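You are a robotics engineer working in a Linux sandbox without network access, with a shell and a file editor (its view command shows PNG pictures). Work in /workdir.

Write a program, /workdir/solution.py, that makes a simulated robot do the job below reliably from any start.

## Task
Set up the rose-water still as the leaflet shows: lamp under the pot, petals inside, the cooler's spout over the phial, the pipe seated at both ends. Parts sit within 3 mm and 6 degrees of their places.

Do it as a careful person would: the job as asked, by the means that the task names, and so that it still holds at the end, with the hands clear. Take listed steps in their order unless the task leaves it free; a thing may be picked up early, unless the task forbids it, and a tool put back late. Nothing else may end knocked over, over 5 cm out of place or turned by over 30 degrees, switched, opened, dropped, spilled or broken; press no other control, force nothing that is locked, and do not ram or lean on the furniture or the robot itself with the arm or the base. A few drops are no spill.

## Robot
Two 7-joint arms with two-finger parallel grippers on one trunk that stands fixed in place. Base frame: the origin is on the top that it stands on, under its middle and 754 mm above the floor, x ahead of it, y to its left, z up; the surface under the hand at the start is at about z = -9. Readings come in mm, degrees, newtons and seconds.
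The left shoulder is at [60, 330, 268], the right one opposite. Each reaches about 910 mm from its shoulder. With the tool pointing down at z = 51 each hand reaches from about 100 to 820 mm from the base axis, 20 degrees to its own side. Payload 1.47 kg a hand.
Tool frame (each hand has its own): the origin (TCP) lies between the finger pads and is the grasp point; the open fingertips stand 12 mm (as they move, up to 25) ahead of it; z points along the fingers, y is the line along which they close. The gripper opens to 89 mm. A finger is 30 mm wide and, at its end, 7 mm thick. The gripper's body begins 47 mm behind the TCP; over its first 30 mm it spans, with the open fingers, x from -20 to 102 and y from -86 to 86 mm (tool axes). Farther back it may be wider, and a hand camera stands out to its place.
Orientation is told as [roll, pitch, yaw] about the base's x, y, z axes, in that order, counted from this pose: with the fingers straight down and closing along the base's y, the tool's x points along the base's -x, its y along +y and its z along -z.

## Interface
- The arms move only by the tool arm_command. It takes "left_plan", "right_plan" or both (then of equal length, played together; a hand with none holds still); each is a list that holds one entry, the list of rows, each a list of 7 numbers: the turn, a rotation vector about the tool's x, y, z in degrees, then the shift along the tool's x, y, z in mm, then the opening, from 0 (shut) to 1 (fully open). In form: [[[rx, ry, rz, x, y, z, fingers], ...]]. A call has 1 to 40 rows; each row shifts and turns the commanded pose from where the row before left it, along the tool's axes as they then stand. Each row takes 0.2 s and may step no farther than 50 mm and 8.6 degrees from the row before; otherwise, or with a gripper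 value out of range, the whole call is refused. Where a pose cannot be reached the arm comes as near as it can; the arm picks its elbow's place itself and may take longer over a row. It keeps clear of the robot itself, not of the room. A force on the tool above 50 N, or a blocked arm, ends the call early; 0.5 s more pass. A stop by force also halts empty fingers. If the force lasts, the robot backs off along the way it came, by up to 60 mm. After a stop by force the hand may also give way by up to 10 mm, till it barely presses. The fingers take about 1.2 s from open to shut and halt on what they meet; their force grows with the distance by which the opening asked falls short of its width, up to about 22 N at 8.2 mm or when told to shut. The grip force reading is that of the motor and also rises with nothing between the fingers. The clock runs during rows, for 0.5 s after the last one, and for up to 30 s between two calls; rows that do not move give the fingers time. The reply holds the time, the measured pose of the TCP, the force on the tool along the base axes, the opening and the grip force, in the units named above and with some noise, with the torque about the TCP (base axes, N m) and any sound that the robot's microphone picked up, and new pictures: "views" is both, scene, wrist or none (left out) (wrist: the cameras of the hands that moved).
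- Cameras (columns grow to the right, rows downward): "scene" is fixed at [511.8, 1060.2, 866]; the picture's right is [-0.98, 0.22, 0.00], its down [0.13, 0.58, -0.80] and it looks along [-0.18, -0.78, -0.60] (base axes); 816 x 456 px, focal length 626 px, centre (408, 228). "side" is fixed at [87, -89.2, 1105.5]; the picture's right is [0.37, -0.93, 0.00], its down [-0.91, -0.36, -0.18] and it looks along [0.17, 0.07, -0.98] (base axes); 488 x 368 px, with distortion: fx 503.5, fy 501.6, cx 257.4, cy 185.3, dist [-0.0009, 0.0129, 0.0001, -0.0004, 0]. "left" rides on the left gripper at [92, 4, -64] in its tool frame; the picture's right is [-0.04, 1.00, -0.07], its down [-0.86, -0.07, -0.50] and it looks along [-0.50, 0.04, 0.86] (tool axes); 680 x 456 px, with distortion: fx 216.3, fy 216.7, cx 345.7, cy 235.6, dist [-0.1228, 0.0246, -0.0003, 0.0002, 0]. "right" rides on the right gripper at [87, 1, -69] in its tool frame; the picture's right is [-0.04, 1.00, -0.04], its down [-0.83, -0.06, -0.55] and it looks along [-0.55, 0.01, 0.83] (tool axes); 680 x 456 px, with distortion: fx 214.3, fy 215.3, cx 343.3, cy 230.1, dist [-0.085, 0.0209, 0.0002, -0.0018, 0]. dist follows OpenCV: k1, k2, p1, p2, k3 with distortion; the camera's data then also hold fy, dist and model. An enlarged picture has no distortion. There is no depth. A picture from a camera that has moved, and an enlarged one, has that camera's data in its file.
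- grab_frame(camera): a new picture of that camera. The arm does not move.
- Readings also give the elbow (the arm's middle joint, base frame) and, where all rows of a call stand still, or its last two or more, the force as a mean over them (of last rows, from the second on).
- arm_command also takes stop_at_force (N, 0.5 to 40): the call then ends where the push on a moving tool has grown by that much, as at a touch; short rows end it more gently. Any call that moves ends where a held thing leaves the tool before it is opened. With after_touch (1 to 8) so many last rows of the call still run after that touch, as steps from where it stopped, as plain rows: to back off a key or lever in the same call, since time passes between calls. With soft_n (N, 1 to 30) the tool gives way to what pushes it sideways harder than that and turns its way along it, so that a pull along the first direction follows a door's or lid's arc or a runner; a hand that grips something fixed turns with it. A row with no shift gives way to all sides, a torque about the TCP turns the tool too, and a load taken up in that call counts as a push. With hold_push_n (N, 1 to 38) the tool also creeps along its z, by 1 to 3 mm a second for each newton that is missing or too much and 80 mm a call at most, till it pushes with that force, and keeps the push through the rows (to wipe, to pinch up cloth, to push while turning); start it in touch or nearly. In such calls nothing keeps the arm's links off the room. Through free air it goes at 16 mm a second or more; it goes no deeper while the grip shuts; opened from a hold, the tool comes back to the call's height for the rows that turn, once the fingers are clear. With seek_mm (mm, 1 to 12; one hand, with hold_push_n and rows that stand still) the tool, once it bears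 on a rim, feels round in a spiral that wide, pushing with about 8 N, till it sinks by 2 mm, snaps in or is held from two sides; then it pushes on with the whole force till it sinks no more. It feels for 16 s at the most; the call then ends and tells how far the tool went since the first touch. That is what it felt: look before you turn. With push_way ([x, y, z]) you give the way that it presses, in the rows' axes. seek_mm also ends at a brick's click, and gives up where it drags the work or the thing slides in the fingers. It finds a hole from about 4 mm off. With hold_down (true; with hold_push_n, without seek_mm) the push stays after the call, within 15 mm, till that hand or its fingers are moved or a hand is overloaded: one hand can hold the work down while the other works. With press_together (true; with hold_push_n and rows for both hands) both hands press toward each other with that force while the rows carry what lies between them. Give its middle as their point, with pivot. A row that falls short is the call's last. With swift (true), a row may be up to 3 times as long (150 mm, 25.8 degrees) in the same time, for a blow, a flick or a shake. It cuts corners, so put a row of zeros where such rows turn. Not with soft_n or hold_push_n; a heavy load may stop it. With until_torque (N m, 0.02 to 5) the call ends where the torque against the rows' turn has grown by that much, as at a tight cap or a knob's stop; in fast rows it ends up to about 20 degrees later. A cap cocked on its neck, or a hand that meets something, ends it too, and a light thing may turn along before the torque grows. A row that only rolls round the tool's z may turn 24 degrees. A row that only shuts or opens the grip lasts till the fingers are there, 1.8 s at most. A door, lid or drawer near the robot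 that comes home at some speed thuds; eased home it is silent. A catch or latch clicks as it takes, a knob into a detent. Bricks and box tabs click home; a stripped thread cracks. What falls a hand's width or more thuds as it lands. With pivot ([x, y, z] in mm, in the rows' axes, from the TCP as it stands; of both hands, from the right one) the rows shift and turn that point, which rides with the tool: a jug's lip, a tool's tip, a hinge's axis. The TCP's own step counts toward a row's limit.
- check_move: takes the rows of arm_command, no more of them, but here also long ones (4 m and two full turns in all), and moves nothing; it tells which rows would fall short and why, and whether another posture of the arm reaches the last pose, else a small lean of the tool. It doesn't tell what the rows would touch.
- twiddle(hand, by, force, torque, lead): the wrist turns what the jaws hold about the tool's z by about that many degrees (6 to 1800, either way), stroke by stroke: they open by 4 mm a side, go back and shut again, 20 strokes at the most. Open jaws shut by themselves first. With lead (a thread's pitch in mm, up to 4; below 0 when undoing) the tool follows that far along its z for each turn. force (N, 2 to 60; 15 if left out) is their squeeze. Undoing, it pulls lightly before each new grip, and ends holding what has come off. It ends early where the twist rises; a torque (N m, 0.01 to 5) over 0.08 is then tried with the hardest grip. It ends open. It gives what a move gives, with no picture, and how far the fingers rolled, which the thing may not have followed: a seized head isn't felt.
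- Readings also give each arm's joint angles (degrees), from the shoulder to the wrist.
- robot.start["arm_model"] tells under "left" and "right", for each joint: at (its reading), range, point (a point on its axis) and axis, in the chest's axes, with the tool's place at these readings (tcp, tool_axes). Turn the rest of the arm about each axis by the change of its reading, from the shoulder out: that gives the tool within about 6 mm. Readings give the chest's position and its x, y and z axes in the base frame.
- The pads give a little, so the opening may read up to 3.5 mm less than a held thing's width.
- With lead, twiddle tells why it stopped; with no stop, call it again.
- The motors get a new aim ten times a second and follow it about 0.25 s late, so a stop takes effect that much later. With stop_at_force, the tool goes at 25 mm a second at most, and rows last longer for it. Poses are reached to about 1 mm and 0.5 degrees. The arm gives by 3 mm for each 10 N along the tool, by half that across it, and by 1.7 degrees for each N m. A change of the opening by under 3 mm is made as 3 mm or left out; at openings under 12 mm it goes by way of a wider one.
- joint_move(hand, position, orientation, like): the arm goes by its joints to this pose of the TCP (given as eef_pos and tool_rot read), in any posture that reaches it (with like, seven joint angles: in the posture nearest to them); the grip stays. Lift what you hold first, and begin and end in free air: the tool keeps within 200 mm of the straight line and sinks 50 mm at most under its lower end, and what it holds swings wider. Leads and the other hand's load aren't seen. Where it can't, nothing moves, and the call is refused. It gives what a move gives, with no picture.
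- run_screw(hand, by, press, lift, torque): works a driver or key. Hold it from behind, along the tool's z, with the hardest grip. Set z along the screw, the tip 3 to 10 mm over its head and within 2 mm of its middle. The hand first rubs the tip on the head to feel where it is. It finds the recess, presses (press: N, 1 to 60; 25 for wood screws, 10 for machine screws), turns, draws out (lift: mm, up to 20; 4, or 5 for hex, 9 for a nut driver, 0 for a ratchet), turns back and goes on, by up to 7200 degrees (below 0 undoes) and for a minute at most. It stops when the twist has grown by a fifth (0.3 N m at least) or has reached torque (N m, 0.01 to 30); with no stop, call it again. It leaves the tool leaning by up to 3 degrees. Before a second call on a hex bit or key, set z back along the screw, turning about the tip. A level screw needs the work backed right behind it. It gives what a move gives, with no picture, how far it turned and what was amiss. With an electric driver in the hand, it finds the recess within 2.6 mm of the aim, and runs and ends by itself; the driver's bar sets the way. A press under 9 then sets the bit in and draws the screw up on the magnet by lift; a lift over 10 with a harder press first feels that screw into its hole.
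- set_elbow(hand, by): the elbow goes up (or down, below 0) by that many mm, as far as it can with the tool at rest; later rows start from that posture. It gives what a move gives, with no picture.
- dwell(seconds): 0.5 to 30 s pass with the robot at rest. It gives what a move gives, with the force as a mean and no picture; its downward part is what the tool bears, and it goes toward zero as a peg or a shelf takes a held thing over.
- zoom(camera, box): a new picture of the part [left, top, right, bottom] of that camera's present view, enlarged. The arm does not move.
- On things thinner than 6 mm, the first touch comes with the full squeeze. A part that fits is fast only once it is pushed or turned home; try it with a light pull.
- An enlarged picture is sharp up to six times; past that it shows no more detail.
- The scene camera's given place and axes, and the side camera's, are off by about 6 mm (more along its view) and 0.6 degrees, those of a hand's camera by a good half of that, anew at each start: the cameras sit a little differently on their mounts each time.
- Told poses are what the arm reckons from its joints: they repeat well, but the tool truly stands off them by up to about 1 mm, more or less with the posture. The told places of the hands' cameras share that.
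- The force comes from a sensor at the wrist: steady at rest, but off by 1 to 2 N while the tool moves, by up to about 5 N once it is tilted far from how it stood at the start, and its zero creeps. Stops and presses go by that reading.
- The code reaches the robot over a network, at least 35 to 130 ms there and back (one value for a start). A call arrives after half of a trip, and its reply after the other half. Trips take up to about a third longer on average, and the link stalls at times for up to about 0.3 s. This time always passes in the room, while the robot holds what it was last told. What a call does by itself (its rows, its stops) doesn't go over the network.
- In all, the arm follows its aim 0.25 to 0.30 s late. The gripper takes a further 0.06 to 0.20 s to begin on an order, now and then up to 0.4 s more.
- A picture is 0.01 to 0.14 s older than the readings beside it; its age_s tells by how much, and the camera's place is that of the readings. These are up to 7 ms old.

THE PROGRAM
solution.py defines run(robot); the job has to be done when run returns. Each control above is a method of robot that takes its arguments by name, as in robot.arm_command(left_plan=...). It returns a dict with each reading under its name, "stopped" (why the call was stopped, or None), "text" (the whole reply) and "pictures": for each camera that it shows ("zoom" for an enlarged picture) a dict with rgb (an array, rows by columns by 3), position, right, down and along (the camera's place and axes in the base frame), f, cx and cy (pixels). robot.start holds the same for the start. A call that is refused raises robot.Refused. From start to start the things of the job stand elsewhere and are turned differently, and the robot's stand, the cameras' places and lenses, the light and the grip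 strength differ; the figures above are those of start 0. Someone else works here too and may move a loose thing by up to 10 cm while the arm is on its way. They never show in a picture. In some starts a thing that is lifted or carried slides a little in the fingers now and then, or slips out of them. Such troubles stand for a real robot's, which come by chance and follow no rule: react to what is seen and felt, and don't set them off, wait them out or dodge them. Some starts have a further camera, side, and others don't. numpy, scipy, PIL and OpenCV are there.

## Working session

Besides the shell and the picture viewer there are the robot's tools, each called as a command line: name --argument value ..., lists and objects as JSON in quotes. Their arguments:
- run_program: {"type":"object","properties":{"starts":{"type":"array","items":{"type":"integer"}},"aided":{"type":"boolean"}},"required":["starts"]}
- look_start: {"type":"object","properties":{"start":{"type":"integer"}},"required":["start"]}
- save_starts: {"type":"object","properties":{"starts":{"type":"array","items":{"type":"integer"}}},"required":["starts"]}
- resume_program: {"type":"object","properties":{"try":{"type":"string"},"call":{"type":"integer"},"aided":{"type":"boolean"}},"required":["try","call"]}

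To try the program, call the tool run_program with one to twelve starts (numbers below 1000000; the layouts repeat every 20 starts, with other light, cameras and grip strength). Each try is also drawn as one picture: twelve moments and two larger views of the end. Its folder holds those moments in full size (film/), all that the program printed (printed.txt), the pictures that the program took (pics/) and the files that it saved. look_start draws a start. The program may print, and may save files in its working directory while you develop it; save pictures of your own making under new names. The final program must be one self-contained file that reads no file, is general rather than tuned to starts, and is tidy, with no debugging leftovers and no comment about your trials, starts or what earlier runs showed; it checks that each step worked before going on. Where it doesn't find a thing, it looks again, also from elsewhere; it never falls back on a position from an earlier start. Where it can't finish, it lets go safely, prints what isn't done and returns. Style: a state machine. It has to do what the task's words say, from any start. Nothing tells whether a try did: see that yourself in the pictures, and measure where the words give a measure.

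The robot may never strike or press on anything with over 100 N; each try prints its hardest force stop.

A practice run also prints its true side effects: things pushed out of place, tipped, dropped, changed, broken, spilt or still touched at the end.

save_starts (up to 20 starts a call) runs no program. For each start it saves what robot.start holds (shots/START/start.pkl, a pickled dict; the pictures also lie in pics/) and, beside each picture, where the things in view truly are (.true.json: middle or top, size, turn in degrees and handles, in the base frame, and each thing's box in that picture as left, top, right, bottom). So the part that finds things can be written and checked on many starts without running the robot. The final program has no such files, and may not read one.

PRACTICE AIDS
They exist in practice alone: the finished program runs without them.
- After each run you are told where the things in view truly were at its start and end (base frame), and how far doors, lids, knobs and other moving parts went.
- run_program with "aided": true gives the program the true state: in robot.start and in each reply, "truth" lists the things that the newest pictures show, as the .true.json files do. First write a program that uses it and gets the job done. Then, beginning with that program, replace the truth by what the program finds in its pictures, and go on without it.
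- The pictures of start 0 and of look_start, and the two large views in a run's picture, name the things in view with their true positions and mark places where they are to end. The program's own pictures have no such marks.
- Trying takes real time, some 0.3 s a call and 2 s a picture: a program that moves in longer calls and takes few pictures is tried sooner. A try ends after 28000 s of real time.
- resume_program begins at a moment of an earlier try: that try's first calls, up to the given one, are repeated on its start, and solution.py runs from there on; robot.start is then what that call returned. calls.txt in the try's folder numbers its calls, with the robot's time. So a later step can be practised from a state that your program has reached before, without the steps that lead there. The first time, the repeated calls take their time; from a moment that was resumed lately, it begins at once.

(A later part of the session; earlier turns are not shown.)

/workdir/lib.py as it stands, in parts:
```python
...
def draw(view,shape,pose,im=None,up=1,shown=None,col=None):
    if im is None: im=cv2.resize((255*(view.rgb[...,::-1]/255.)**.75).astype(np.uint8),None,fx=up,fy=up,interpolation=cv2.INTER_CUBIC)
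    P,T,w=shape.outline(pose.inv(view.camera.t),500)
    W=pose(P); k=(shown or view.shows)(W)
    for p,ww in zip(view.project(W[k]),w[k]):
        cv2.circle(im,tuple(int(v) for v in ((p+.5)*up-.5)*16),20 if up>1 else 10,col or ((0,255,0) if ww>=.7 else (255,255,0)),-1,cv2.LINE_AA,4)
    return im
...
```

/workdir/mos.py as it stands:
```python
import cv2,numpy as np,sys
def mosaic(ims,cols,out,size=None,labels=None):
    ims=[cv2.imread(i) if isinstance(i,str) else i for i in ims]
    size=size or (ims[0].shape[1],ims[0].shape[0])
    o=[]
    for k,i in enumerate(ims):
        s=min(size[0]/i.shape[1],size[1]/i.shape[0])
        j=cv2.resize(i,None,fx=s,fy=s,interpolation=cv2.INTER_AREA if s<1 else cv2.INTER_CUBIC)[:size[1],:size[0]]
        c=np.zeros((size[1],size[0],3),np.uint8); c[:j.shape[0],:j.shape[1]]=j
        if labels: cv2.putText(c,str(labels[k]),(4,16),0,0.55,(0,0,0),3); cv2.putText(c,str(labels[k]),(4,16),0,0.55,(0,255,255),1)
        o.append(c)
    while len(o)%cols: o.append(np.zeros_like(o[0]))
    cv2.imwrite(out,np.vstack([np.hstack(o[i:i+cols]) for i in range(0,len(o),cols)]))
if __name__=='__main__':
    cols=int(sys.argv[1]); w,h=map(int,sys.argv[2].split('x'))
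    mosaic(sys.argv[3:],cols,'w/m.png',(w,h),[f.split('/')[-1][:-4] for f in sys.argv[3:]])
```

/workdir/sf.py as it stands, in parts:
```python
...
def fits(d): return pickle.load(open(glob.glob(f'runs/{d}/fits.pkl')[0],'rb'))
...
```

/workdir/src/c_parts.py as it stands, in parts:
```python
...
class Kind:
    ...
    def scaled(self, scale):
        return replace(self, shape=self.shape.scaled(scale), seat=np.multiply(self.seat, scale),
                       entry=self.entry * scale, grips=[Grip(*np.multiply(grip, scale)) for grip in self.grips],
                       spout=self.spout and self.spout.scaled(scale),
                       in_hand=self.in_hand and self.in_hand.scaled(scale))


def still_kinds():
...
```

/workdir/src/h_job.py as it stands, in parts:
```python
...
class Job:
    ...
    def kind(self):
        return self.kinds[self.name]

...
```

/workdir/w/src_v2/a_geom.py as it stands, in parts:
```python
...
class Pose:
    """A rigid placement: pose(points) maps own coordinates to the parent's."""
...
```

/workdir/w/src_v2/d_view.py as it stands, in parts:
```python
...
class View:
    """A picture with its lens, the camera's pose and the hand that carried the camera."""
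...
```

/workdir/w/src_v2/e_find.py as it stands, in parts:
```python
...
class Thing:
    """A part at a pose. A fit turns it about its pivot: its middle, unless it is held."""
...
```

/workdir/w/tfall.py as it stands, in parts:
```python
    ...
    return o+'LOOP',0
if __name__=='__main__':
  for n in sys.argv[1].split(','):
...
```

```bash
cd /workdir && a=$(grep -n "TRUTH still stand" runs/043_start414/log.txt | head -1 | cut -d: -f1); sed -n "$((a+23)),$((a+75))p" runs/043_start414/log.txt | grep -v "fit#[0-9]* lamp 1 q 0.9" | cut -c1-200; echo; echo "stand moves in all logs:"; grep -H "TRUTH still stand" runs/*/log.txt | cut -c1-150; ls runs/*/log.txt | wc -l
```

```text
== SET_ASIDE lamp t=206.6 real=344
  TRUTH still stand [314.0, 64.0, 43.0] -> [319.0, 70.0, 43.0] yaw 80.0 tilt 0 size [280.0, 127.0, 89.0]
  follow r 22 -> [305.3  73.4 121.9] err [-115.16  -92.2    34.5 ] 3.9d w 16.3 F [-0.2 -0.4 -0.8] stopped in row 13 (right hand): the force on the tool passed its limit at 55 N (the readin
PRINT lamp: the move was stopped in row 13 (right hand): the force on the tool passed its limit at 55 N (the readings are from after the stop); the commanded pose is now the measured one
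== RECOVER lamp t=210.1 real=350
  follow r 1 -> [305.3  73.5 147.3] err [0.  0.1 0.4] 0.1d w 16.3 F [-0.2  0.  -1. ] 
  fit#37 lamp 1 q 0.24 dx [ 1.    0.15  1.07 -0.09 -0.09 -0.03]  at [ 0.14  0.12 45.57] tilt 179.8 
== SET_ASIDE lamp t=211.9 real=354
  TRUTH still stand [319.0, 70.0, 43.0] -> [409.0, 154.0, 43.0] yaw 74.0 tilt 0 size [280.0, 127.0, 89.0]
  TRUTH copper still pot [329.0, 455.0, 56.0] -> [329.0, 476.0, 56.0] yaw 108.0 tilt 0 size [104.0, 102.0, 97.0]
  TRUTH petal basket [181.0, 312.0, 38.0] -> [195.0, 321.0, 38.0] yaw 32.0 tilt 0 size [47.0, 47.0, 62.0]
  TRUTH onion dome [282.0, 343.0, 39.0] -> [292.0, 360.0, 39.0] yaw 52.0 tilt 0 size [55.0, 55.0, 63.0]
  TRUTH still leaflet [587.0, 127.0, 130.0] -> [610.0, 131.0, 130.0] yaw -87.0 tilt 0 size [414.0, 190.0, 261.0]
  TRUTH pot board [280.0, 383.0, 3.0] -> [287.0, 403.0, 3.0] yaw -78.0 tilt 0 size [232.0, 277.0, 8.0]
  follow r 16 -> [401.3 158.6  88.4] err [-23.28 -16.49   1.75] 1.3d w 16.3 F [-0.3 -0.3 -0.7] stopped in row 15 (right hand): the force on the tool passed its limit at 50 N (the readin
PRINT lamp: the move was stopped in row 15 (right hand): the force on the tool passed its limit at 50 N (the readings are from after the stop); the commanded pose is now the measured one
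== RECOVER lamp t=215.9 real=363
  follow r 1 -> [400.8 158.2 113.9] err [-0.5 -0.4  0.5] 0.1d w 16.3 F [ 0.2 -0.3 -1. ] 
  fit#39 lamp 1 q 0.70 dx [ 1.4  -0.03  0.74 -0.19  0.8   0.22]  at [-3.59  0.07 45.58] tilt 171.8 
  fit#40 lamp 1 q 0.79 dx [ 1.35 -0.02  0.67 -0.93  5.47  0.14]  at [-1.36  0.45 45.82] tilt 167.1 
== SET_ASIDE lamp t=217.7 real=367
  TRUTH still stand [409.0, 154.0, 43.0] -> [419.0, 169.0, 43.0] yaw 75.0 tilt 0 size [280.0, 127.0, 89.0]
  TRUTH copper still pot [329.0, 476.0, 56.0] -> [325.0, 486.0, 56.0] yaw 110.0 tilt 0 size [104.0, 102.0, 97.0]
  TRUTH petal basket [195.0, 321.0, 38.0] -> [197.0, 326.0, 38.0] yaw 34.0 tilt 0 size [47.0, 47.0, 62.0]
  TRUTH onion dome [292.0, 360.0, 39.0] -> [292.0, 369.0, 39.0] yaw 54.0 tilt 0 size [55.0, 55.0, 63.0]
  TRUTH still leaflet [610.0, 131.0, 130.0] -> [614.0, 131.0, 130.0] yaw -89.0 tilt 0 size [414.0, 190.0, 261.0]
  TRUTH pot board [287.0, 403.0, 3.0] -> [285.0, 413.0, 3.0] yaw -75.0 tilt 0 size [232.0, 277.0, 8.0]
  follow r 7 -> [424.3 172.4  89.3] err [ 2.11 -3.9   1.81] 0.6d w 16.3 F [-1.5 -8.8  3.8] 
== PUT_DOWN lamp t=220.3 real=374
  follow r 1 -> [424.4 172.4  88.7] err [ 0.1   0.   26.25] 0.1d w 16.3 F [-0.8 -1.4 -1. ] stopped in row 2 (right hand): the force on the tool changed by as much as was asked; the 
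  follow r 2 -> [424.6 172.7  89.1] err [0.2 0.3 0.4] 0.1d w 25.6 F [-0.2 -0.4 -0.4] 
  TRUTH spirit lamp [330.0, 262.0, 23.0] -> [423.0, 161.0, 34.0] yaw -43.0 tilt 0 size [45.0, 45.0, 36.0]
  follow r 1 -> [424.9 172.9 109.4] err [0.13 0.23 0.3 ] 0.1d w 25.6 F [-0.2 -0.2 -0.2] 
  follow r 1 -> [424.8 172.7 155.6] err [-0.48 -0.13  1.2 ] 0.1d w 25.6 F [-0.5 -0.1  0.3] 
== INSPECT lamp t=225.3 real=380
  follow r 2 -> [424.8 172.3 248.3] err [ 0.   -0.4   0.39] 0.0d w 25.6 F [-0.3  0.2 -0.4] 
  swing r [281.  -2. 248.]  [ 53. -22.   3. 138.   2.  54.  -1.]
  swing r [175. -17. 248.]  [ 68. -52.   2. 165.   2.  38.  -1.]
  fit#41 stand 2 q 0.03 dx [-0.47 -0.32 -0.11 -0.    0.   -0.01] [ 0.   -0.01  0.   -0.  ] at [250.54  82.4   -2.33] tilt 0.1 yaw 80.6
PRINT lamp: the stand is not where it was
== RECOVER lamp t=233.4 real=390
  follow r 2 -> [174.5 -17.5 248.3] err [ 0.   0.  -0.1] 0.0d w 33.6 F [-0.1 -0.2 -0.3] 
== INSPECT lamp t=235.0 real=392
== CHOOSE lamp t=235.0 real=392
== SURVEY lamp t=235.0 real=392
  swing r [ 368. -164.  360.]  [ 26. -33.   1. 128.   1.  75.  -0.]
  swing r [ 361. -367.  360.]  [ -8. -42.   1. 133.   0.  79.   0.]
  swing r [ 184. -711.  398.]  [-69. -14.  -2. 103.  -1.  90.   1.]
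  swing l [373. 161. 360.]  [ 26. -32.   2. 127.   1.  75.  -0.]
  swing l [366. 367. 360.]  [ -8. -41.   1. 133.   1.  79.   0.]
  search#42 stand 1 0.85 (array([419.26, 170.06,  41.41]), 0.4, 75) 25.8s
  swing l [431. 277. 248.]  [  5. -18.   2. 132.   1.  68.  -0.]

stand moves in all logs:
runs/043_start414/log.txt:  TRUTH still stand [251.0, 82.0, 43.0] -> [314.0, 64.0, 43.0] yaw 80.0 tilt 0 size [280.0, 127.0, 89.0]
runs/043_start414/log.txt:  TRUTH still stand [314.0, 64.0, 43.0] -> [319.0, 70.0, 43.0] yaw 80.0 tilt 0 size [280.0, 127.0, 89.0]
runs/043_start414/log.txt:  TRUTH still stand [319.0, 70.0, 43.0] -> [409.0, 154.0, 43.0] yaw 74.0 tilt 0 size [280.0, 127.0, 89.0]
runs/043_start414/log.txt:  TRUTH still stand [409.0, 154.0, 43.0] -> [419.0, 169.0, 43.0] yaw 75.0 tilt 0 size [280.0, 127.0, 89.0]
143
```

```bash
cd /workdir && echo 406; awk '/DROP phial/{p=1} p' runs/043_start406/log.txt | grep -E "phial" | grep -v "^==" | cut -c1-150 | head -24; echo 403; grep -E "DROP |PRINT|TRUTH (onion|copper)|seated (dome|pot)|^== (SEAT|PUSH)" runs/043_start403/log.txt | awk '/SEAT pot/{p=1} p' | cut -c1-110 | uniq | tail -32; echo 415; grep -A4 "^== PUSH" runs/043_start415/log.txt | grep -v swing | cut -c1-150 | head -8; grep -E "dome" runs/043_start415/log.txt | grep -E "search|fit" | tail -4 | cut -c1-170
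```

```text
406
  DROP phial [184.01 289.67 348.38]
PRINT phial: DROPPED
  TRUTH blue phial [404.0, 74.0, 28.0] -> [172.0, 252.0, 45.0] yaw -2.0 tilt 0 size [39.0, 39.0, 64.0]
  fit#63 phial 2 q 0.15 dx [ 0.    0.07  0.2  -2.11  1.17  0.16] [ 0.    0.07 -0.15 -0.04] at [185.57 301.13  11.18] tilt 17.3 
  search#64 phial 1 0.11 (array([175.99, 282.49,  33.  ]), 1.4, 0) 0.4s
  search#65 phial 1 0.25 (array([168.75, 256.75,  49.23]), 15.9, 120) 0.4s
  search#66 phial 1 0.32 (array([171.01, 244.23,  34.38]), 93.8, 80) 0.6s
PRINT phial: it is no longer where it was
  search#69 phial 1 0.15 (array([527.05,  50.49,  35.17]), 10.9, 0) 2.0s
  search#70 phial 1 0.27 (array([180.62, 259.27,  50.55]), 16.2, -30) 2.6s
  search#71 phial 1 0.39 (array([163.38, 262.66,  32.32]), 90.9, -26) 3.8s
  fit#72 phial 2 q 0.23 dx [ 1.7   0.29  0.35 -0.36 -0.94 -3.09] [ 0.    0.24 -0.02 -0.15] at [191.11 252.06  33.51] tilt 91.9 
  search#73 phial 1 0.15 (array([139.14, 248.31,  33.86]), 6.7, 0) 0.2s
  search#74 phial 1 0.00 None 0.3s
  search#75 phial 1 0.29 (array([166.  , 268.56,  28.24]), 91.2, -69) 0.7s
  fit#76 phial 2 q 0.22 dx [ 0.18 -0.37 -0.27  1.25  2.18 -0.02] [ 0.   -0.35  0.2   0.06] at [212.59 240.78  15.67] tilt 2.9 
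  search#77 phial 1 0.00 None 0.1s
  search#78 phial 1 0.10 (array([174.77, 281.07,  47.48]), 15.0, -120) 0.5s
  search#79 phial 1 0.29 (array([169.29, 269.59,  31.7 ]), 88.6, 87) 0.6s
PRINT phial: cannot find: phial
  search#82 phial 1 0.12 (array([137.07, 286.52,  29.72]), 9.9, 0) 2.0s
  search#83 phial 1 0.17 (array([143.92, 280.89,  34.23]), 13.9, 30) 2.8s
  search#84 phial 1 0.30 (array([175.05, 242.35,  39.1 ]), 89.5, 107) 5.1s
  fit#85 phial 2 q 0.21 dx [-1.67  0.79 -0.03  1.4   0.08 -3.17] [ 0.   -0.02  0.01  0.09] at [172.52 212.02  38.12] tilt 88.1 
403
PRINT basket: DROPPED
  seated pot True [-0.33  1.05 -0.16] tilt 0.6 
PRINT basket: the pot is not where it was
  seated pot True [-0.69 -0.91 -0.17] tilt 0.8 
== SEAT basket t=876.2 real=1298
  DROP dome [302.98 286.02  72.  ]
PRINT dome: DROPPED
  TRUTH onion dome [342.0, 335.0, 36.0] -> [298.0, 212.0, 23.0] yaw 179.0 tilt 90 size [58.0, 58.0, 66.0]
  seated pot True [-0.3   0.77 -0.07] tilt 0.7 
PRINT dome: it is no longer where it was
  seated pot True [-0.6  -1.18 -0.27] tilt 0.7 
== SEAT dome t=1051.9 real=1545
  TRUTH onion dome [298.0, 212.0, 23.0] -> [317.0, 48.0, 176.0] yaw 130.0 tilt 1 size [58.0, 58.0, 66.0]
  seated dome True [ 0.2  -0.63  1.87] tilt 0.5 
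  DROP cooler [ 310.75 -157.36   96.3 ]
PRINT cooler: DROPPED
  seated dome True [-0.91  0.71  0.31] tilt 0.5 
  seated pot True [-0.46  0.98  0.25] tilt 0.9 
PRINT cooler: it is no longer where it was
  seated dome True [-0.58  0.09  0.44] tilt 0.3 
  seated pot True [-0.07  0.98 -0.59] tilt 1.1 
== SEAT cooler t=1219.3 real=1780
  DROP pipe [352.65 -99.54  80.15]
PRINT pipe: DROPPED
  seated dome True [-0.64  0.38  0.26] tilt 0.4 
  seated pot True [-0.69  1.33 -0.86] tilt 1.2 
  seated dome True [-1.07 -0.53 -0.01] tilt 0.5 
  seated pot True [-0.98 -0.03 -1.9 ] tilt 1.6 
== SEAT pipe t=1370.5 real=1968
  seated dome True [-0.84  0.34  0.25] tilt 0.7 
  seated pot True [-0.69 -1.61 -1.32] tilt 0.8 
PRINT The still is set up.
415
== PUSH_FREE dome t=732.8 real=1196
  open ways [101, 124, 146, 169, -169, -146, -124, -101, -56]
PRINT dome: no hand can take it or push it where it is
--
== PUSH_FREE dome t=781.7 real=1319
  open ways [101, 124, 146, 169, -169, -146, -124, -101]
PRINT dome: no hand can take it or push it where it is
--
  fit#227 dome 2 q 0.84 dx [-2.45 -1.99  0.16  0.07  0.15  0.12] [ 0.   -1.57 -1.86  0.3 ] at [179.22 268.64  48.  ] tilt 135.5 
  fit#228 dome 1 q 0.69 dx [-0.06 -0.22 -1.3   2.43 -0.84 -1.96]  at [179.01 267.1   47.08] tilt 137.0 
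  fit#232 dome 2 q 0.86 dx [ 0.19  1.66 -0.7   0.29  0.17 -0.09] [0.   0.21 1.33 0.17] at [179.47 270.17  47.27] tilt 135.4 
  fit#233 dome 1 q 0.67 dx [-0.61  0.4  -0.21 -1.21  2.59  0.35]  at [179.62 271.05  46.22] tilt 132.6 
```

```bash
cd /workdir && cat > w/showfit.py <<'E'
import sys; sys.path.insert(0,'.')
from lib import *
K0={k.name:k for k in still_kinds()}
def T_(t): 
    k=K0[t[0]]; return Thing(k.scaled(t[3]/k.shape.skin[:,2].max()),Pose(t[1],t[2]))
def V_(v): return View(v[0],Pose(*v[1]),Pose(*v[2]),v[3])
if __name__=='__main__':
    ims=[]
    for arg in sys.argv[1:]:
        run,ns=arg.split(':'); F=pickle.load(open(f'runs/{run}/fits.pkl','rb'))
        for n in map(int,ns.split(',')):
            f=F[n]
            for v in f[2][:2]:
                V=V_(v); th=T_(f[1]) if f[1] else None
                im=draw(V,th.kind.shape,th.pose) if th else V.rgb[...,::-1].copy(); im=cv2.resize(im,(420,282)); cv2.putText(im,f'{run[-3:]}#{n} {f[-1]:.2f}',(3,14),0,.5,(0,255,255),1); ims.append(im)
    while len(ims)%4: ims.append(ims[0]*0)
    cv2.imwrite('w/a.png',np.vstack([np.hstack(ims[i:i+4]) for i in range(0,len(ims),4)]))
E
a=$(awk '/DROP phial/{p=1} p' runs/043_start406/log.txt | grep -oE "search#[0-9]+ phial" | grep -oE "[0-9]+" | sed -n '1p;4p;7p' | paste -sd,); b=$(grep -oE "fit#[0-9]+ dome 2" runs/043_start415/log.txt | tail -1 | grep -oE "#[0-9]+" | tr -d '#'); python3 w/showfit.py 043_start406:$a 043_start415:$b; df -h . | tail -1
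```

```text
/dev/vda        252G   27G   55G  33% /
```

```bash
cd /workdir && ls && wc -l src/*.py && cat build.sh && cat sub.py
```

```text
base.py
build.sh
dev.py
dims.json
dims.py
drop.py
fitdims.py
fitdims2.py
jm.py
kin.py
lib.py
mos.py
pics
rect.py
rep.sh
rep2.sh
res.py
runs
sf.py
shots
solution.py
src
start0
sub.py
tl.py
w
  125 src/a_geom.py
  151 src/b_shape.py
  166 src/c_parts.py
   40 src/c_robot.py
  142 src/d_view.py
  179 src/e_find.py
  166 src/f_arm.py
  228 src/g_plan.py
  649 src/h_job.py
 1846 total
#!/bin/bash
cd /workdir; if [ "$1" = final ]; then cat src/*.py > solution.py; else cat src/*.py dev.py $1 > solution.py; fi; python3 -c "import solution" && wc -l solution.py
def sub(f,a,b):
    f='/workdir/'+f if '/' in f or f=='dev.py' else __import__('glob').glob(f'/workdir/src/*_{f}.py')[0]
    s=open(f).read(); assert s.count(a)==1,(f,a,s.count(a)); open(f,'w').write(s.replace(a,b))
```

```bash
cd /workdir && cat src/h_job.py
```

```text
# ---------------------------------------------------------------- the job

NOMINAL_SCALE = 0.95
GLIMPSED, LIKELY, RECOGNISED, CERTAIN = 0.3, 0.45, 0.6, 0.75     # how much of an outline has to match
LEAFLET_ORDER = ("lamp", "phial", "pot", "basket", "dome", "cooler", "pipe")
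SEARCH_ORDER = ("stand", "pot", "cooler", "dome", "phial", "basket", "lamp", "pipe")
SWEEPS = ((310, (210, 250)), (400, (300, 330)), (250, (260, 300)))    # distance ahead, half of what is framed
SLIDES = [(0, (1, 0.4, 1, 0.6, 1, 1.5), 4), (0, (4, 0.4, 4, 2, 7, 1.5), 14),        # in the hand: sag, spread, reach
          *((sag, (5, 1, 4, 4, 8, 3), 16) for sag in (0, 8, 16, 24))]
PECKS = ((0, 0), (-1.3, 0), (1.3, 0), (-0.7, 1.2), (-0.7, -1.2), (-2.4, 0), (2.4, 0))     # toward and across the camera
SEATED_MM = 2.5
MOST_PUSHES = 4
MOST_VISITS = 16                                  # to any one state for any one part


class State(Enum):
    """Each part goes from CHOOSE to CHECK; one that lies awkwardly goes by PUSH_FREE or by SET_ASIDE and PUT_DOWN."""
    PREPARE = auto()
    SURVEY = auto()
    CHOOSE = auto()
    LOCATE = auto()
    APPROACH = auto()
    GRASP = auto()
    CARRY = auto()
    SEAT = auto()
    CHECK = auto()
    PUSH_FREE = auto()
    SET_ASIDE = auto()
    PUT_DOWN = auto()
    INSPECT = auto()
    RECOVER = auto()
    FINISH = auto()
    DONE = auto()


class Job:
    """The state machine: each state is a method that returns the next state or raises a Setback."""

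    def __init__(self, robot):
        self.arms = [Arm(robot, "left"), Arm(robot, "right")]
        self.mishaps = (Setback, robot.Refused, LookupError, ValueError)
        self.kinds = {kind.name: kind.scaled(NOMINAL_SCALE) for kind in still_kinds()}
        self.things = {}          # where each thing was last seen, unless it is lost or in the hand
        self.ruled_out = {name: [] for name in self.kinds}
        self.sweeps = cycle(SWEEPS)
        self.random = np.random.default_rng(0)
        self.table = 0.0
        self.placed = set()
        self.visits = Counter()           # by part and state
        self.approaches = Counter()       # by part and arm
        self.parked = set()
        self.name, self.arm = "stand", self.arms[0]       # the part in turn and the arm at work
        self.grasp, self.width = None, 0.0                # the tool's pose on that part, and its width there
        self.load = None                                  # the part as it sits in the hand
        self.riders = []                                  # the parts that it carries along
        self.resting_places = []                          # where it could be set down
        self.seat_tries = 0                               # how often it may yet go to its seat in this grasp

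    def run(self):
        state = State.PREPARE
        while state is not State.DONE:
            self.visits[self.name, state] += 1
            if self.visits[self.name, state] > MOST_VISITS:
                state = State.FINISH
            try:
                state = getattr(self, "do_" + state.name.lower())()
            except self.mishaps as problem:
                print(f"{self.name}: {problem}")
                state = State.RECOVER

    # ---- what is known

    @property
    def kind(self):
        return self.kinds[self.name]

    @property
    def setbacks(self):
        return self.visits[self.name, State.RECOVER]

    @property
    def missing(self):
        return [name for name in SEARCH_ORDER if name not in self.things and name not in self.placed]

    @property
    def waiting(self):
        return [name for name in LEAFLET_ORDER if name not in self.placed]

    @property
    def built(self):
        return ["stand"] + [name for name in LEAFLET_ORDER if name in self.placed]

    @property
    def holding(self):
        return self.load is not None and self.arm.width > 4

    @property
    def edge_on(self):
        """Whether the load is flat and shows the hand's own camera only its edge."""
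        return self.kind.flat and abs(self.load.pose.R[1, 1]) > 0.7

    @property
    def other_arm(self):
        return self.arms[self.arm is self.arms[0]]

    def whim(self):
        """A chance cost that grows with the setbacks, so that a choice that fails is not made for ever."""
        return self.random.uniform(0, 2 * min(self.setbacks, 4))

    def others(self, name=None):
        return [thing for other, thing in self.things.items() if other != name]

    def room(self, without=None):
        return Room(self.things.values(), without, self.arms, self.table)

    def seat_of(self, name):
        """Where a part belongs, going by the things that it rests on."""
        kind = self.kinds[name]
        carriers = [self.things[carrier] for carrier in kind.rests_on]
        if len(carriers) == 1:
            return carriers[0].pose @ Pose(t=kind.seat - carriers[0].kind.seat)
        high, low = (c.pose((kind.seat - c.kind.seat) * Z + kind.entry * Z) for c in carriers)
        along = unit(low - high)
        across = unit(np.cross(Z, along))
        return Pose(np.c_[along, across, np.cross(along, across)], (high + low) / 2 - kind.entry * Z)

    def seated(self, name, slack=0.0):
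        thing = self.things[name]
        if not all(carrier in self.things for carrier in thing.kind.rests_on):
            return False
        off = self.seat_of(name).inv @ thing.pose
        middle = thing.kind.shape.skin[:, 2].max() / 2 * Z
        angle = off.tilt if thing.kind.round else norm(turn_vector(off.R))
        return norm(off(middle) - middle) < SEATED_MM + slack and angle < thing.kind.askew + 3 * slack

    # ---- moving

    def overhead(self, arm, tool):
        """The pose at travelling height above a tool pose, moved in or out if it has to be."""
        top = tool.shifted(max(self.room().travel_height - tool.t[2], 0) * Z)
        out = (top.t - arm.shoulder) * (1, 1, 0)
        tops = [top.shifted(unit(out) * np.sign(400 - norm(out)) * shift) for shift in range(0, 121, 20)]
        return next((pose for pose in tops if arm.posture(pose)[1] < 4), top)

    def rise(self, arm):
        tool, top = arm.tool, self.overhead(arm, arm.tool)
        if top.t[2] > tool.t[2] + 3:
            arm.move([tool.shifted(min(70, top.t[2] - tool.t[2]) * way_out(tool)), top])

    def park(self, arm):
        if arm not in self.parked:
            self.rise(arm)
            if arm.swing(arm.aloft(72)):
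                self.parked.add(arm)

    def travel(self, arm, tool):
        """Brings an empty hand over everything to a pose, with the other arm out of the way."""
        self.arm = arm
        self.park(self.other_arm)
        self.parked.discard(arm)
        self.rise(arm)
        top = self.overhead(arm, tool)
        if not (arm.swing(top) or arm.swing(arm.aloft(-20)) and arm.swing(top)):
            return False
        if norm(top.t - tool.t) > 1:
            descent = [tool.shifted(min(50, top.t[2] - tool.t[2]) * Z), tool]
            if arm.can_follow(descent):
                arm.move(descent)
        return arm.is_at(tool)

    def carry_over(self, tool, ceiling=np.inf):
        """Carries the load to just above a tool pose, if it can end under the ceiling."""
        routes = self.room().routes(self.arm, self.load, tool)
        route = next((route for route in routes if route[-1].t[2] < ceiling and self.arm.can_follow(route)), None)
        if route:
            self.arm.move(route, step=30)
        return bool(route) and self.arm.is_at(route[-1])

    def note_taken(self):
        """The part in turn is in the hand, with whatever rests on it."""
        self.riders = [name for name in self.things
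                       if self.kinds[name].rests_on == (self.name,) and self.seated(name, slack=15)]
        thing, *_ = [self.things.pop(name) for name in [self.name] + self.riders]
        self.load = Thing(self.kind, self.arm.tool.inv @ thing.pose)
        if self.name == "pipe":
            self.things.setdefault("holder", Thing(self.kinds["holder"], thing.pose))

    def note_left(self, pose):
        """The load has left the hand for this pose."""
        self.things[self.name], self.load = Thing(self.kind, pose), None
        for name in self.riders:
            self.things[name] = Thing(self.kinds[name], self.seat_of(name))

    def let_go(self):
        self.arm.set_opening(self.arm.width + 2 * RELEASE_GAP + 1)
        self.note_left(self.arm.tool @ self.load.pose)
        self.arm.move([self.arm.tool.shifted(20 * way_out(self.arm.tool))], step=8)
        self.arm.move([self.arm.tool.shifted(45 * way_out(self.arm.tool))])

    # ---- looking

    def views_of(self, points, margin=0.0):
        """Two views of some points from well apart; after setbacks, from elsewhere than before."""
        room, middle = self.room(), (points.min(0) + points.max(0)) / 2
        frame = points + margin * unit(points - middle)
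        options, views = [], []
        for arm, offset in product(self.arms, np.vstack([r * spokes(12) for r in (80, 140, 200)])):
            tool = arm.viewpoint(middle, offset, room.travel_height)
            cost = room.view_cost(arm, tool)
            if cost < np.inf:
                options.append((cost + ((norm(offset) - 140) / 50) ** 2 + self.whim(), arm, tool))

        def rating(option):
            cost, arm, tool = option
            sight = tool(arm.mount.t) - middle
            breadth = np.ptp(points @ unit(np.cross(sight, Z))) / norm(np.ptp(points[:, :2], axis=0))
            parallax = angle_between(sight, views[0].camera.t - middle) if views else 50
            return cost - 4 * breadth + (max(0, 50 - parallax) / 10) ** 2 + (arm is not self.arm) * (1 + 4 * len(views))

        while len(views) < 2:
            require(options, "no hand gets a view of it")
            options.sort(key=rating)
            _, arm, tool = options.pop(0)
            if self.travel(arm, tool):
                views.append(arm.look(frame))
        return views

    def find(self, name, views, area, enough, level=-np.inf, ruled_out=()):
        """Searches among the area's points for a part upright, leaning, then lying, till it is found well enough."""
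        def ground(step):
            spots = grid(area.min(0), area.max(0), step) + (self.table + 0.6 * BOARD_THICKNESS) * Z
            spots = spots[Delaunay(area[:, :2]).find_simplex(spots[:, :2]) >= 0]
            for thing in self.others():
                for _, corner in thing.kind.shape.boxes:
                    spots[(np.abs(thing.pose.inv(spots)) < corner).all(1), 2] = self.table + corner[2]
            return np.maximum(spots, (-np.inf, -np.inf, level))

        kind, best = self.kinds[name], (None, 0.0)
        for stances in ([np.eye(3)], ry([14]) if kind.round else [], kind.lying):
            if len(stances) and best[1] < enough:
                found = search(kind, stances, views, self.others(name), ground, ruled_out)
                best = max(best, found, key=lambda pair: pair[1])
        return best

    def pin_down(self, thing):
        """Looks from close by at where a part is thought to be; keeps its exact pose or forgets it."""
        name = thing.kind.name
        self.things[name] = thing
        views, others = self.views_of(thing.points, margin=30), self.others(name)
        best = refine(thing, views, others, (3, 3, 3, 4, 4, 4), 10)
        for level in [-np.inf] + [z for z in [thing.points[:, 2].min()] if z > self.table + 25]:
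            if best[1] < 0.8:
                found = self.find(name, views, thing.middle + 55 * spokes(8), CERTAIN, level)
                best = max(best, found, key=lambda pair: pair[1])
        thing, score = best
        if thing.kind.spout and score >= LIKELY:
            thing, shown = with_spout(thing, views, others)
            thing, score = refine(thing, views, others, (1, 1, 1, 1, 1, 2), 4) if shown >= LIKELY else (thing, 0)
        self.things[name] = thing
        if score < RECOGNISED:
            del self.things[name]
        return views

    def set_stand(self, pose):
        """Notes where the stand is, or that it is lost, along with the parts that are seated on it."""
        for name in self.built:
            self.things.pop(name, None)
            if pose:
                self.things[name] = Thing(self.kinds[name], pose @ Pose(t=self.kinds[name].seat))

    def measure_stand(self, seen):
        """Finds the stand's exact pose, and with it the table's height and the size of the whole kit."""
        self.set_stand(Pose(rz(heading(seen.pose.R[:, 0])), seen.pose.t))
        stand, growth = self.things["stand"], 0.025 * (not self.placed)
        views = self.views_of(stand.points)
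        x, quality = match(stand, views, self.others("stand"), (3, 3, 5, 0.1, 0.1, 1.5, growth), 12)
        if quality >= RECOGNISED:
            self.kinds = {name: kind.scaled(1 + x[6]) for name, kind in self.kinds.items()}
            self.table = nudged(stand, x).t[2]
        self.set_stand(nudged(stand, x) if quality >= RECOGNISED else None)

    def update(self, name, views, spread, reach):
        """Fits a known thing to new views; tells whether it is still there."""
        if name == "stand":
            spread = np.multiply(spread, (1, 1, 1, 0.1, 0.1, 0.5))
        thing, quality = refine(self.things[name], views, self.others(name), spread, reach, self.load)
        if quality >= LIKELY:
            self.things[name] = thing
        return quality >= LIKELY

    def look_around(self):
        """A wide view, in which the loose things in plain sight have to be where they were."""
        view = self.arm.look()
        for name in self.waiting:
            thing, others = self.things[name], self.others(name)
            if norm(thing.middle - view.camera.t) < 450 and in_plain_view(thing, [view], others) > 0.8:
                if refine(thing, [view], others, (3, 3, 3, 4, 4, 4), 8)[1] < GLIMPSED:
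                    del self.things[name]
        require(not self.missing, f"no longer where last seen: {', '.join(self.missing)}")
        return view

    def post_lookout(self, goal):
        """Brings the other hand to where it sees the seat broadside and leaves the way to the goal open."""
        lookout, room, seat, options = self.other_arm, self.room(), self.seat_of(self.name), []
        for way, distance in product(spokes(24), (330, 400)):
            tool = lookout.viewpoint(seat(20 * Z), way * distance, room.travel_height + 20, head_on=True)
            crowding = np.exp((300 - norm(np.linspace(self.arm.shoulder, seat.t, 9) - tool.t).min()) / 60)
            end_on = 7 * (way @ seat.R[:, 0]) ** 2
            options.append((room.view_cost(lookout, tool) + end_on + crowding + self.whim(), tool))
        self.parked.discard(lookout)
        options.sort(key=lambda option: option[0])
        require(any(lookout.swing(tool) and self.arm.can_follow([goal]) for cost, tool in options if cost < np.inf),
                "the other hand gets no view")

    def lookout_view(self):
< truncated lines 318-366 >
...            chosen.append(spot)
        return chosen

    def open_ways(self):
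        """The directions in which the part in turn can slide without shoving a board or leaving the table."""
        thing = self.things[self.name]
        sole = thing.points[thing.points[:, 2] < self.table + 0.6 * BOARD_THICKNESS]
        bare = table_top(self.views_of(thing.points, margin=500), self.table)
        free = cKDTree(np.vstack([bare, thing.points])[:, :2])
        return [way for way in spokes(16) if (free.query((sole + PUSH_STROKE * way)[:, :2])[0] < 18).all()]

    def plans(self):
        """Goals, arms, grasps and widths: first those that serve the seat, then those that lead somewhere handier."""
        thing, room, seat = self.things[self.name], self.room(self.name), self.seat_of(self.name)
        handy = (place for place in self.resting_places if room.picks(self.arms, Thing(self.kind, place), seat))
        offered = set()

        def rating(pick):
            cost, arm, *_ = pick
            return cost + self.approaches[self.name, arm] ** 2 + self.whim()

        def fresh(picks):
            for _, arm, grasp, width in picks:
                key = (arm, *grasp.R.flat, *grasp.t)
                if key not in offered:
                    offered.add(key)
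                    yield arm, grasp, width

        for goal in chain([seat], handy, self.resting_places):
            for arms in (self.arms, self.arms[:1], self.arms[1:]):
                picks = sorted(room.picks(arms, thing, goal), key=rating)
                if not picks and arms is self.arms:
                    break
                yield from ((goal, *pick) for pick in islice(fresh(picks), 5))

    # ---- states

    def do_prepare(self):
        """Calibrates each hand's camera on its own fingers."""
        for arm in self.arms + self.arms:
            self.park(arm)
        for arm in self.arms:
            views = []
            for y, opening in ((60, 30), (200, 60), (340, FULL_OPENING)):
                spot = np.array([380 - 15 * self.setbacks, y * arm.side, 0])
                self.travel(arm, arm.viewpoint(spot, 0 * X, 360))
                arm.set_opening(opening)
                views.append(arm.look(arm.tool(pads_shape(arm.width).edges[:, :3])))
            mount, quality = fit_mount(arm.told_mount, views)
            require(quality >= RECOGNISED, f"the {arm.name} camera does not make out its fingers")
            arm.mount = mount
        return State.SURVEY

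    def do_survey(self):
        """Sweeps the table with the hand cameras for the missing things, from elsewhere each time."""
        (x, half), views = next(self.sweeps), []
        for arm, y in product(sorted(self.arms, key=lambda arm: arm is not self.arm), (130, 380)):
            middle = np.array([x, y * arm.side, self.table + 30])
            if self.travel(arm, arm.viewpoint(middle, 40 * X, max(360, self.room().travel_height))):
                views.append(arm.look(middle + grid(np.negative(half), half, 100)))
        bare, enough = table_top(views, self.table), CERTAIN if self.setbacks else LIKELY
        area = np.vstack([bare + 30 * way for way in spokes(4)] + [grid(*WORK_AREA * (1, 0.6), 99)])
        for name in self.missing:
            thing, score = self.find(name, views, area, enough, ruled_out=self.ruled_out[name])
            if score >= GLIMPSED and name == "stand":
                self.measure_stand(thing)
            elif score >= RECOGNISED:
                self.things[name] = thing
            elif score >= GLIMPSED:
                self.pin_down(thing)
            require("stand" in self.things, "cannot find the stand")
            self.ruled_out[name] = self.ruled_out[name][-2:] + [thing.middle] if thing and name in self.missing else []
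        if self.name in self.missing:
            self.pin_down(Thing(self.kind, self.seat_of(self.name)))
        require(not self.missing, f"cannot find: {', '.join(self.missing)}")
        return State.CHOOSE

    def do_choose(self):
        """Turns to the leaflet's first step that is not done."""
        self.name = self.waiting[0] if self.waiting else "stand"
        if self.missing:
            return State.SURVEY
        return State.LOCATE if self.waiting else State.INSPECT

    def do_locate(self):
        """Measures the part in turn, which may be in its seat already."""
        views = self.pin_down(self.things[self.name])
        require(self.name in self.things, "it is no longer where it was")
        if self.seated(self.name, slack=6):
            for name in self.kind.rests_on:
                require(self.update(name, views, (2, 2, 2, 1, 1, 1), 8), f"the {name} is not where it was")
        if self.seated(self.name):
            self.placed.add(self.name)
            return State.CHOOSE
        require(self.kind.covered_by not in self.placed, f"it is out of place under the {self.kind.covered_by}")
        self.resting_places = resting_places(self.things[self.name], self.free_spots(self.look_around()), self.arms)
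        return State.APPROACH

    def do_approach(self):
        """Hovers over the grasp of the first plan that the arm can carry out."""
        thing = self.things[self.name]
        for goal, arm, self.grasp, self.width in self.plans():
            tool = thing.pose @ self.grasp
            lift = thing.points[:, 2].max() + 35 - lowest(gripper_boxes(self.width), tool)
            self.rise(self.arm)
            arm.set_opening(self.width + 2 * GRASP_GAP)
            if self.travel(arm, tool.shifted(lift * way_out(tool))) and arm.can_follow([tool]):
                self.approaches[self.name, arm] += 1
                self.seat_tries = 0 if goal in self.resting_places else 2
                self.resting_places = sorted(self.resting_places, key=lambda place: place is not goal) + [thing.pose]
                return State.GRASP
        lies_low = thing.points[:, 2].min() < self.table + 25
        require(lies_low and self.visits[self.name, State.PUSH_FREE] < MOST_PUSHES, "no hand can take it where it is")
        return State.PUSH_FREE

    def do_grasp(self):
        """Closes in on the part with a fresh look before each stage, takes it and lifts it."""
        arm = self.arm
        self.look_around()
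        for step in (5, 2):
            thing = self.things[self.name]
            there = self.update(self.name, [arm.look(thing.points)], (2, 2, 1, 1, 1, 1.5), 8)
            tool = self.things[self.name].pose @ self.grasp
            require(there and norm(tool.t - thing.pose(self.grasp.t)) < 5, "it has moved")
            lined_up = tool.shifted((arm.tool.t - tool.t) @ way_out(tool) * way_out(tool))
            touched = arm.follow([lined_up, tool], step=step, stop_at_force=6)
            require(arm.is_at(tool), "the fingers have met something" if touched else "the hand does not get to it")
            if touched:
                arm.move([arm.tool.shifted(way_out(tool))])
        arm.set_opening(0)
        require(abs(arm.width - self.width) < 5, "the fingers missed it")
        self.note_taken()
        arm.move([arm.tool.shifted(25 * Z)], step=6)
        if not self.look_at_load() or norm(self.load.pose(self.grasp.t)) > 8:
            return State.PUT_DOWN
        return State.CARRY if self.seat_tries else State.SET_ASIDE

    def do_carry(self):
        """Brings the part over its seat, and measures the seat from beside it and from there."""
        arm, room, views = self.arm, self.room(), []
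        self.seat_tries -= 1
        self.park(self.other_arm)
        for cost, tool in room.placings(arm, self.load, self.width, self.seat_of(self.name))[:8]:
            if any(arm.can_follow(route + [tool]) for route in room.routes(arm, self.load, tool)):
                break
        else:
            return State.SET_ASIDE
        for beside in vantages(tool, self.kind):
            if room.crowding(arm, beside) < cost + 4 and self.carry_over(beside, ceiling=tool.t[2] + 150):
                views.append(self.look_at_seat())
        require(self.carry_over(tool), "the hand does not get over the seat")
        views.append(self.look_at_seat())
        for name in self.kind.rests_on:
            if not self.update(name, views, (1.5, 1.5, 1.5, 1, 1, 1), 6):
                self.seat_tries = 0
                raise Setback(f"the {name} is not where it was")
        if self.edge_on:
            self.post_lookout(tool)
        return State.SEAT

    def do_seat(self):
        """Lowers the part in stages and lets go; where it lands on the seat's rim, it tries a little to one side."""
        arm, seat = self.arm, self.seat_of(self.name)
        up, hover = seat.R[:, 2], self.kind.entry + 11

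        def above(height, aside=(0, 0)):
            tool = tool_for(self.load.pose, seat, arm.tool.R if self.kind.round else None)
            return tool.shifted(height * up + rz(facing(tool))[:, :2] @ aside)

        def height():
            return (arm.tool(self.load.pose.t) - seat.t) @ up

        def look():
            require(self.look_at_load(over_seat=True), "cannot see how it sits in the hand")
            require(norm(turn_vector(arm.tool.R.T @ above(0).R)) < 12, "it has turned in the hand")

        look()
        arm.move([above(max(height(), hover)), above(hover)], step=5, stop_at_force=5)
        for aside in np.roll(PECKS, self.edge_on, axis=1):
            look()
            if not self.edge_on:
                view = self.look_at_seat(90 if self.kind.flat else 60)
                for name in self.kind.rests_on:
                    self.update(name, [view], (0.6, 0.6, 0.2, 0, 0, 0), 3)
                seat = self.seat_of(self.name)
            for gap in (7, 3):
                arm.move([above(self.kind.entry + gap, aside)], step=2, stop_at_force=4)
            arm.follow([above(-7, aside)], step=1.5, stop_at_force=self.kind.push)
            require(self.holding, "it has left the hand")
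            if height() < 2.2:
                require(height() > -5, "it has missed its seat")
                self.let_go()
                return State.CHECK
            arm.move([arm.tool.shifted(max(hover - height(), 0) * up)], step=4)
        raise Setback("it does not sink into its seat")

    def do_push_free(self):
        """Eases a part that no hand can clasp out of its corner with the shut fingers."""
        thing = self.things[self.name]
        pushes = self.room(self.name).pushes(thing, self.open_ways())
        for _, arm, start, end in sorted(pushes, key=lambda push: push[0] + self.whim())[:15]:
            lift = thing.points[:, 2].max() + 35 - lowest(gripper_boxes(0), start)
            if self.travel(arm, start.shifted(lift * way_out(start))) and arm.can_follow([start, end]):
                arm.set_opening(0)
                arm.move([start], step=5, stop_at_force=5)
                require(arm.is_at(start), "the hand does not get to it")
                arm.follow([end], step=2, stop_at_force=6)
                self.things[self.name] = Thing(self.kind, thing.pose.shifted(0.8 * (arm.tool.t - start.t)))
                arm.move([arm.tool.shifted((start.t - arm.tool.t) / 3)], step=5)
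                return State.LOCATE
        raise Setback("no hand can take it or push it where it is")

    def do_set_aside(self):
        """Carries the part over the first resting place that the hand gets to."""
        for place in self.resting_places:
            for _, tool in self.room().placings(self.arm, self.load, self.width, place)[:6]:
                if self.carry_over(tool) and self.arm.can_follow([tool]):
                    return State.PUT_DOWN
        raise Setback("the hand does not get to a free place")

    def do_put_down(self):
        """Lowers the part straight down till it bears on something, and lets go."""
        arm = self.arm
        on_table = arm.tool.shifted((self.table - arm.tool(self.load.points)[:, 2].min()) * Z)
        if not arm.follow([on_table.shifted(20 * Z)], step=5, stop_at_force=5):
            arm.follow([on_table.shifted(-8 * Z)], step=1.5, stop_at_force=5)
        self.let_go()
        return State.INSPECT

    def do_check(self):
        """A look from where the hand has drawn back to; in doubt, or if its turn matters, it is located afresh."""
        thing = self.things[self.name]
        view = self.arm.look(np.vstack([thing.points, thing.middle + 60 * spokes(8)]))
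        require(self.update(self.name, [view], (1.5, 1.5, 1.5, 2, 2, 2), 6) and self.seated(self.name),
                "it does not seem to sit in its place")
        if thing.kind.spout:
            return State.LOCATE
        self.placed.add(self.name)
        return State.CHOOSE

    def do_inspect(self):
        """Looks over what is built so far, and takes off the list what is not in its place."""
        if "stand" in self.missing:
            return State.CHOOSE
        views = self.views_of(np.vstack([self.things[name].points for name in self.built]))
        in_sight = [name for name in self.built[1:] if in_plain_view(self.things[name], views, self.others(name)) > 0.5]
        found = [name for name in ["stand"] + in_sight if self.update(name, views, (2, 2, 2, 2, 2, 2), 8)]
        if "stand" not in found:
            self.set_stand(None)
            raise Setback("the stand is not where it was")
        for name in reversed(in_sight):
            if not (self.seated(name, slack=0.5) if name in found else self.kinds[name].covered_by in self.placed):
                self.placed.remove(name)
        return State.CHOOSE if self.waiting else State.FINISH

    def do_recover(self):
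        """Lifts a part that is still held and tries again; otherwise frees the hand and looks at what happened."""
        arm = self.arm
        if self.holding:
            arm.move([arm.tool.shifted(np.clip(self.room().travel_height - arm.tool.t[2], 0, 25) * Z)], step=6)
            return State.CARRY if self.look_at_load() and self.seat_tries else State.SET_ASIDE
        if self.load:
            fallen, seat = Thing(self.kind, arm.tool @ self.load.pose), self.seat_of(self.name)
            below = fallen.pose.shifted((self.table + BOARD_THICKNESS - fallen.points[:, 2].min()) * Z)
            self.note_left(seat if norm((below.t - seat.t)[:2]) < 30 else below)
        arm.set_opening(max(arm.opening, arm.width + 2 * RELEASE_GAP))
        self.rise(arm)
        return State.PREPARE if any(arm.mount is arm.told_mount for arm in self.arms) else State.INSPECT

    def do_finish(self):
        """Puts down what is still held, clears the hands and tells what is left undone."""
        for step in (self.do_set_aside, self.do_put_down):
            with suppress(*self.mishaps):
                if self.holding:
                    step()
        for arm in self.arms:
            with suppress(*self.mishaps):
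                self.park(arm)
        print(f"Not done, not in place: {', '.join(self.waiting)}." if self.waiting else "The still is set up.")
        return State.DONE


def run(robot):
    Job(robot).run()
```

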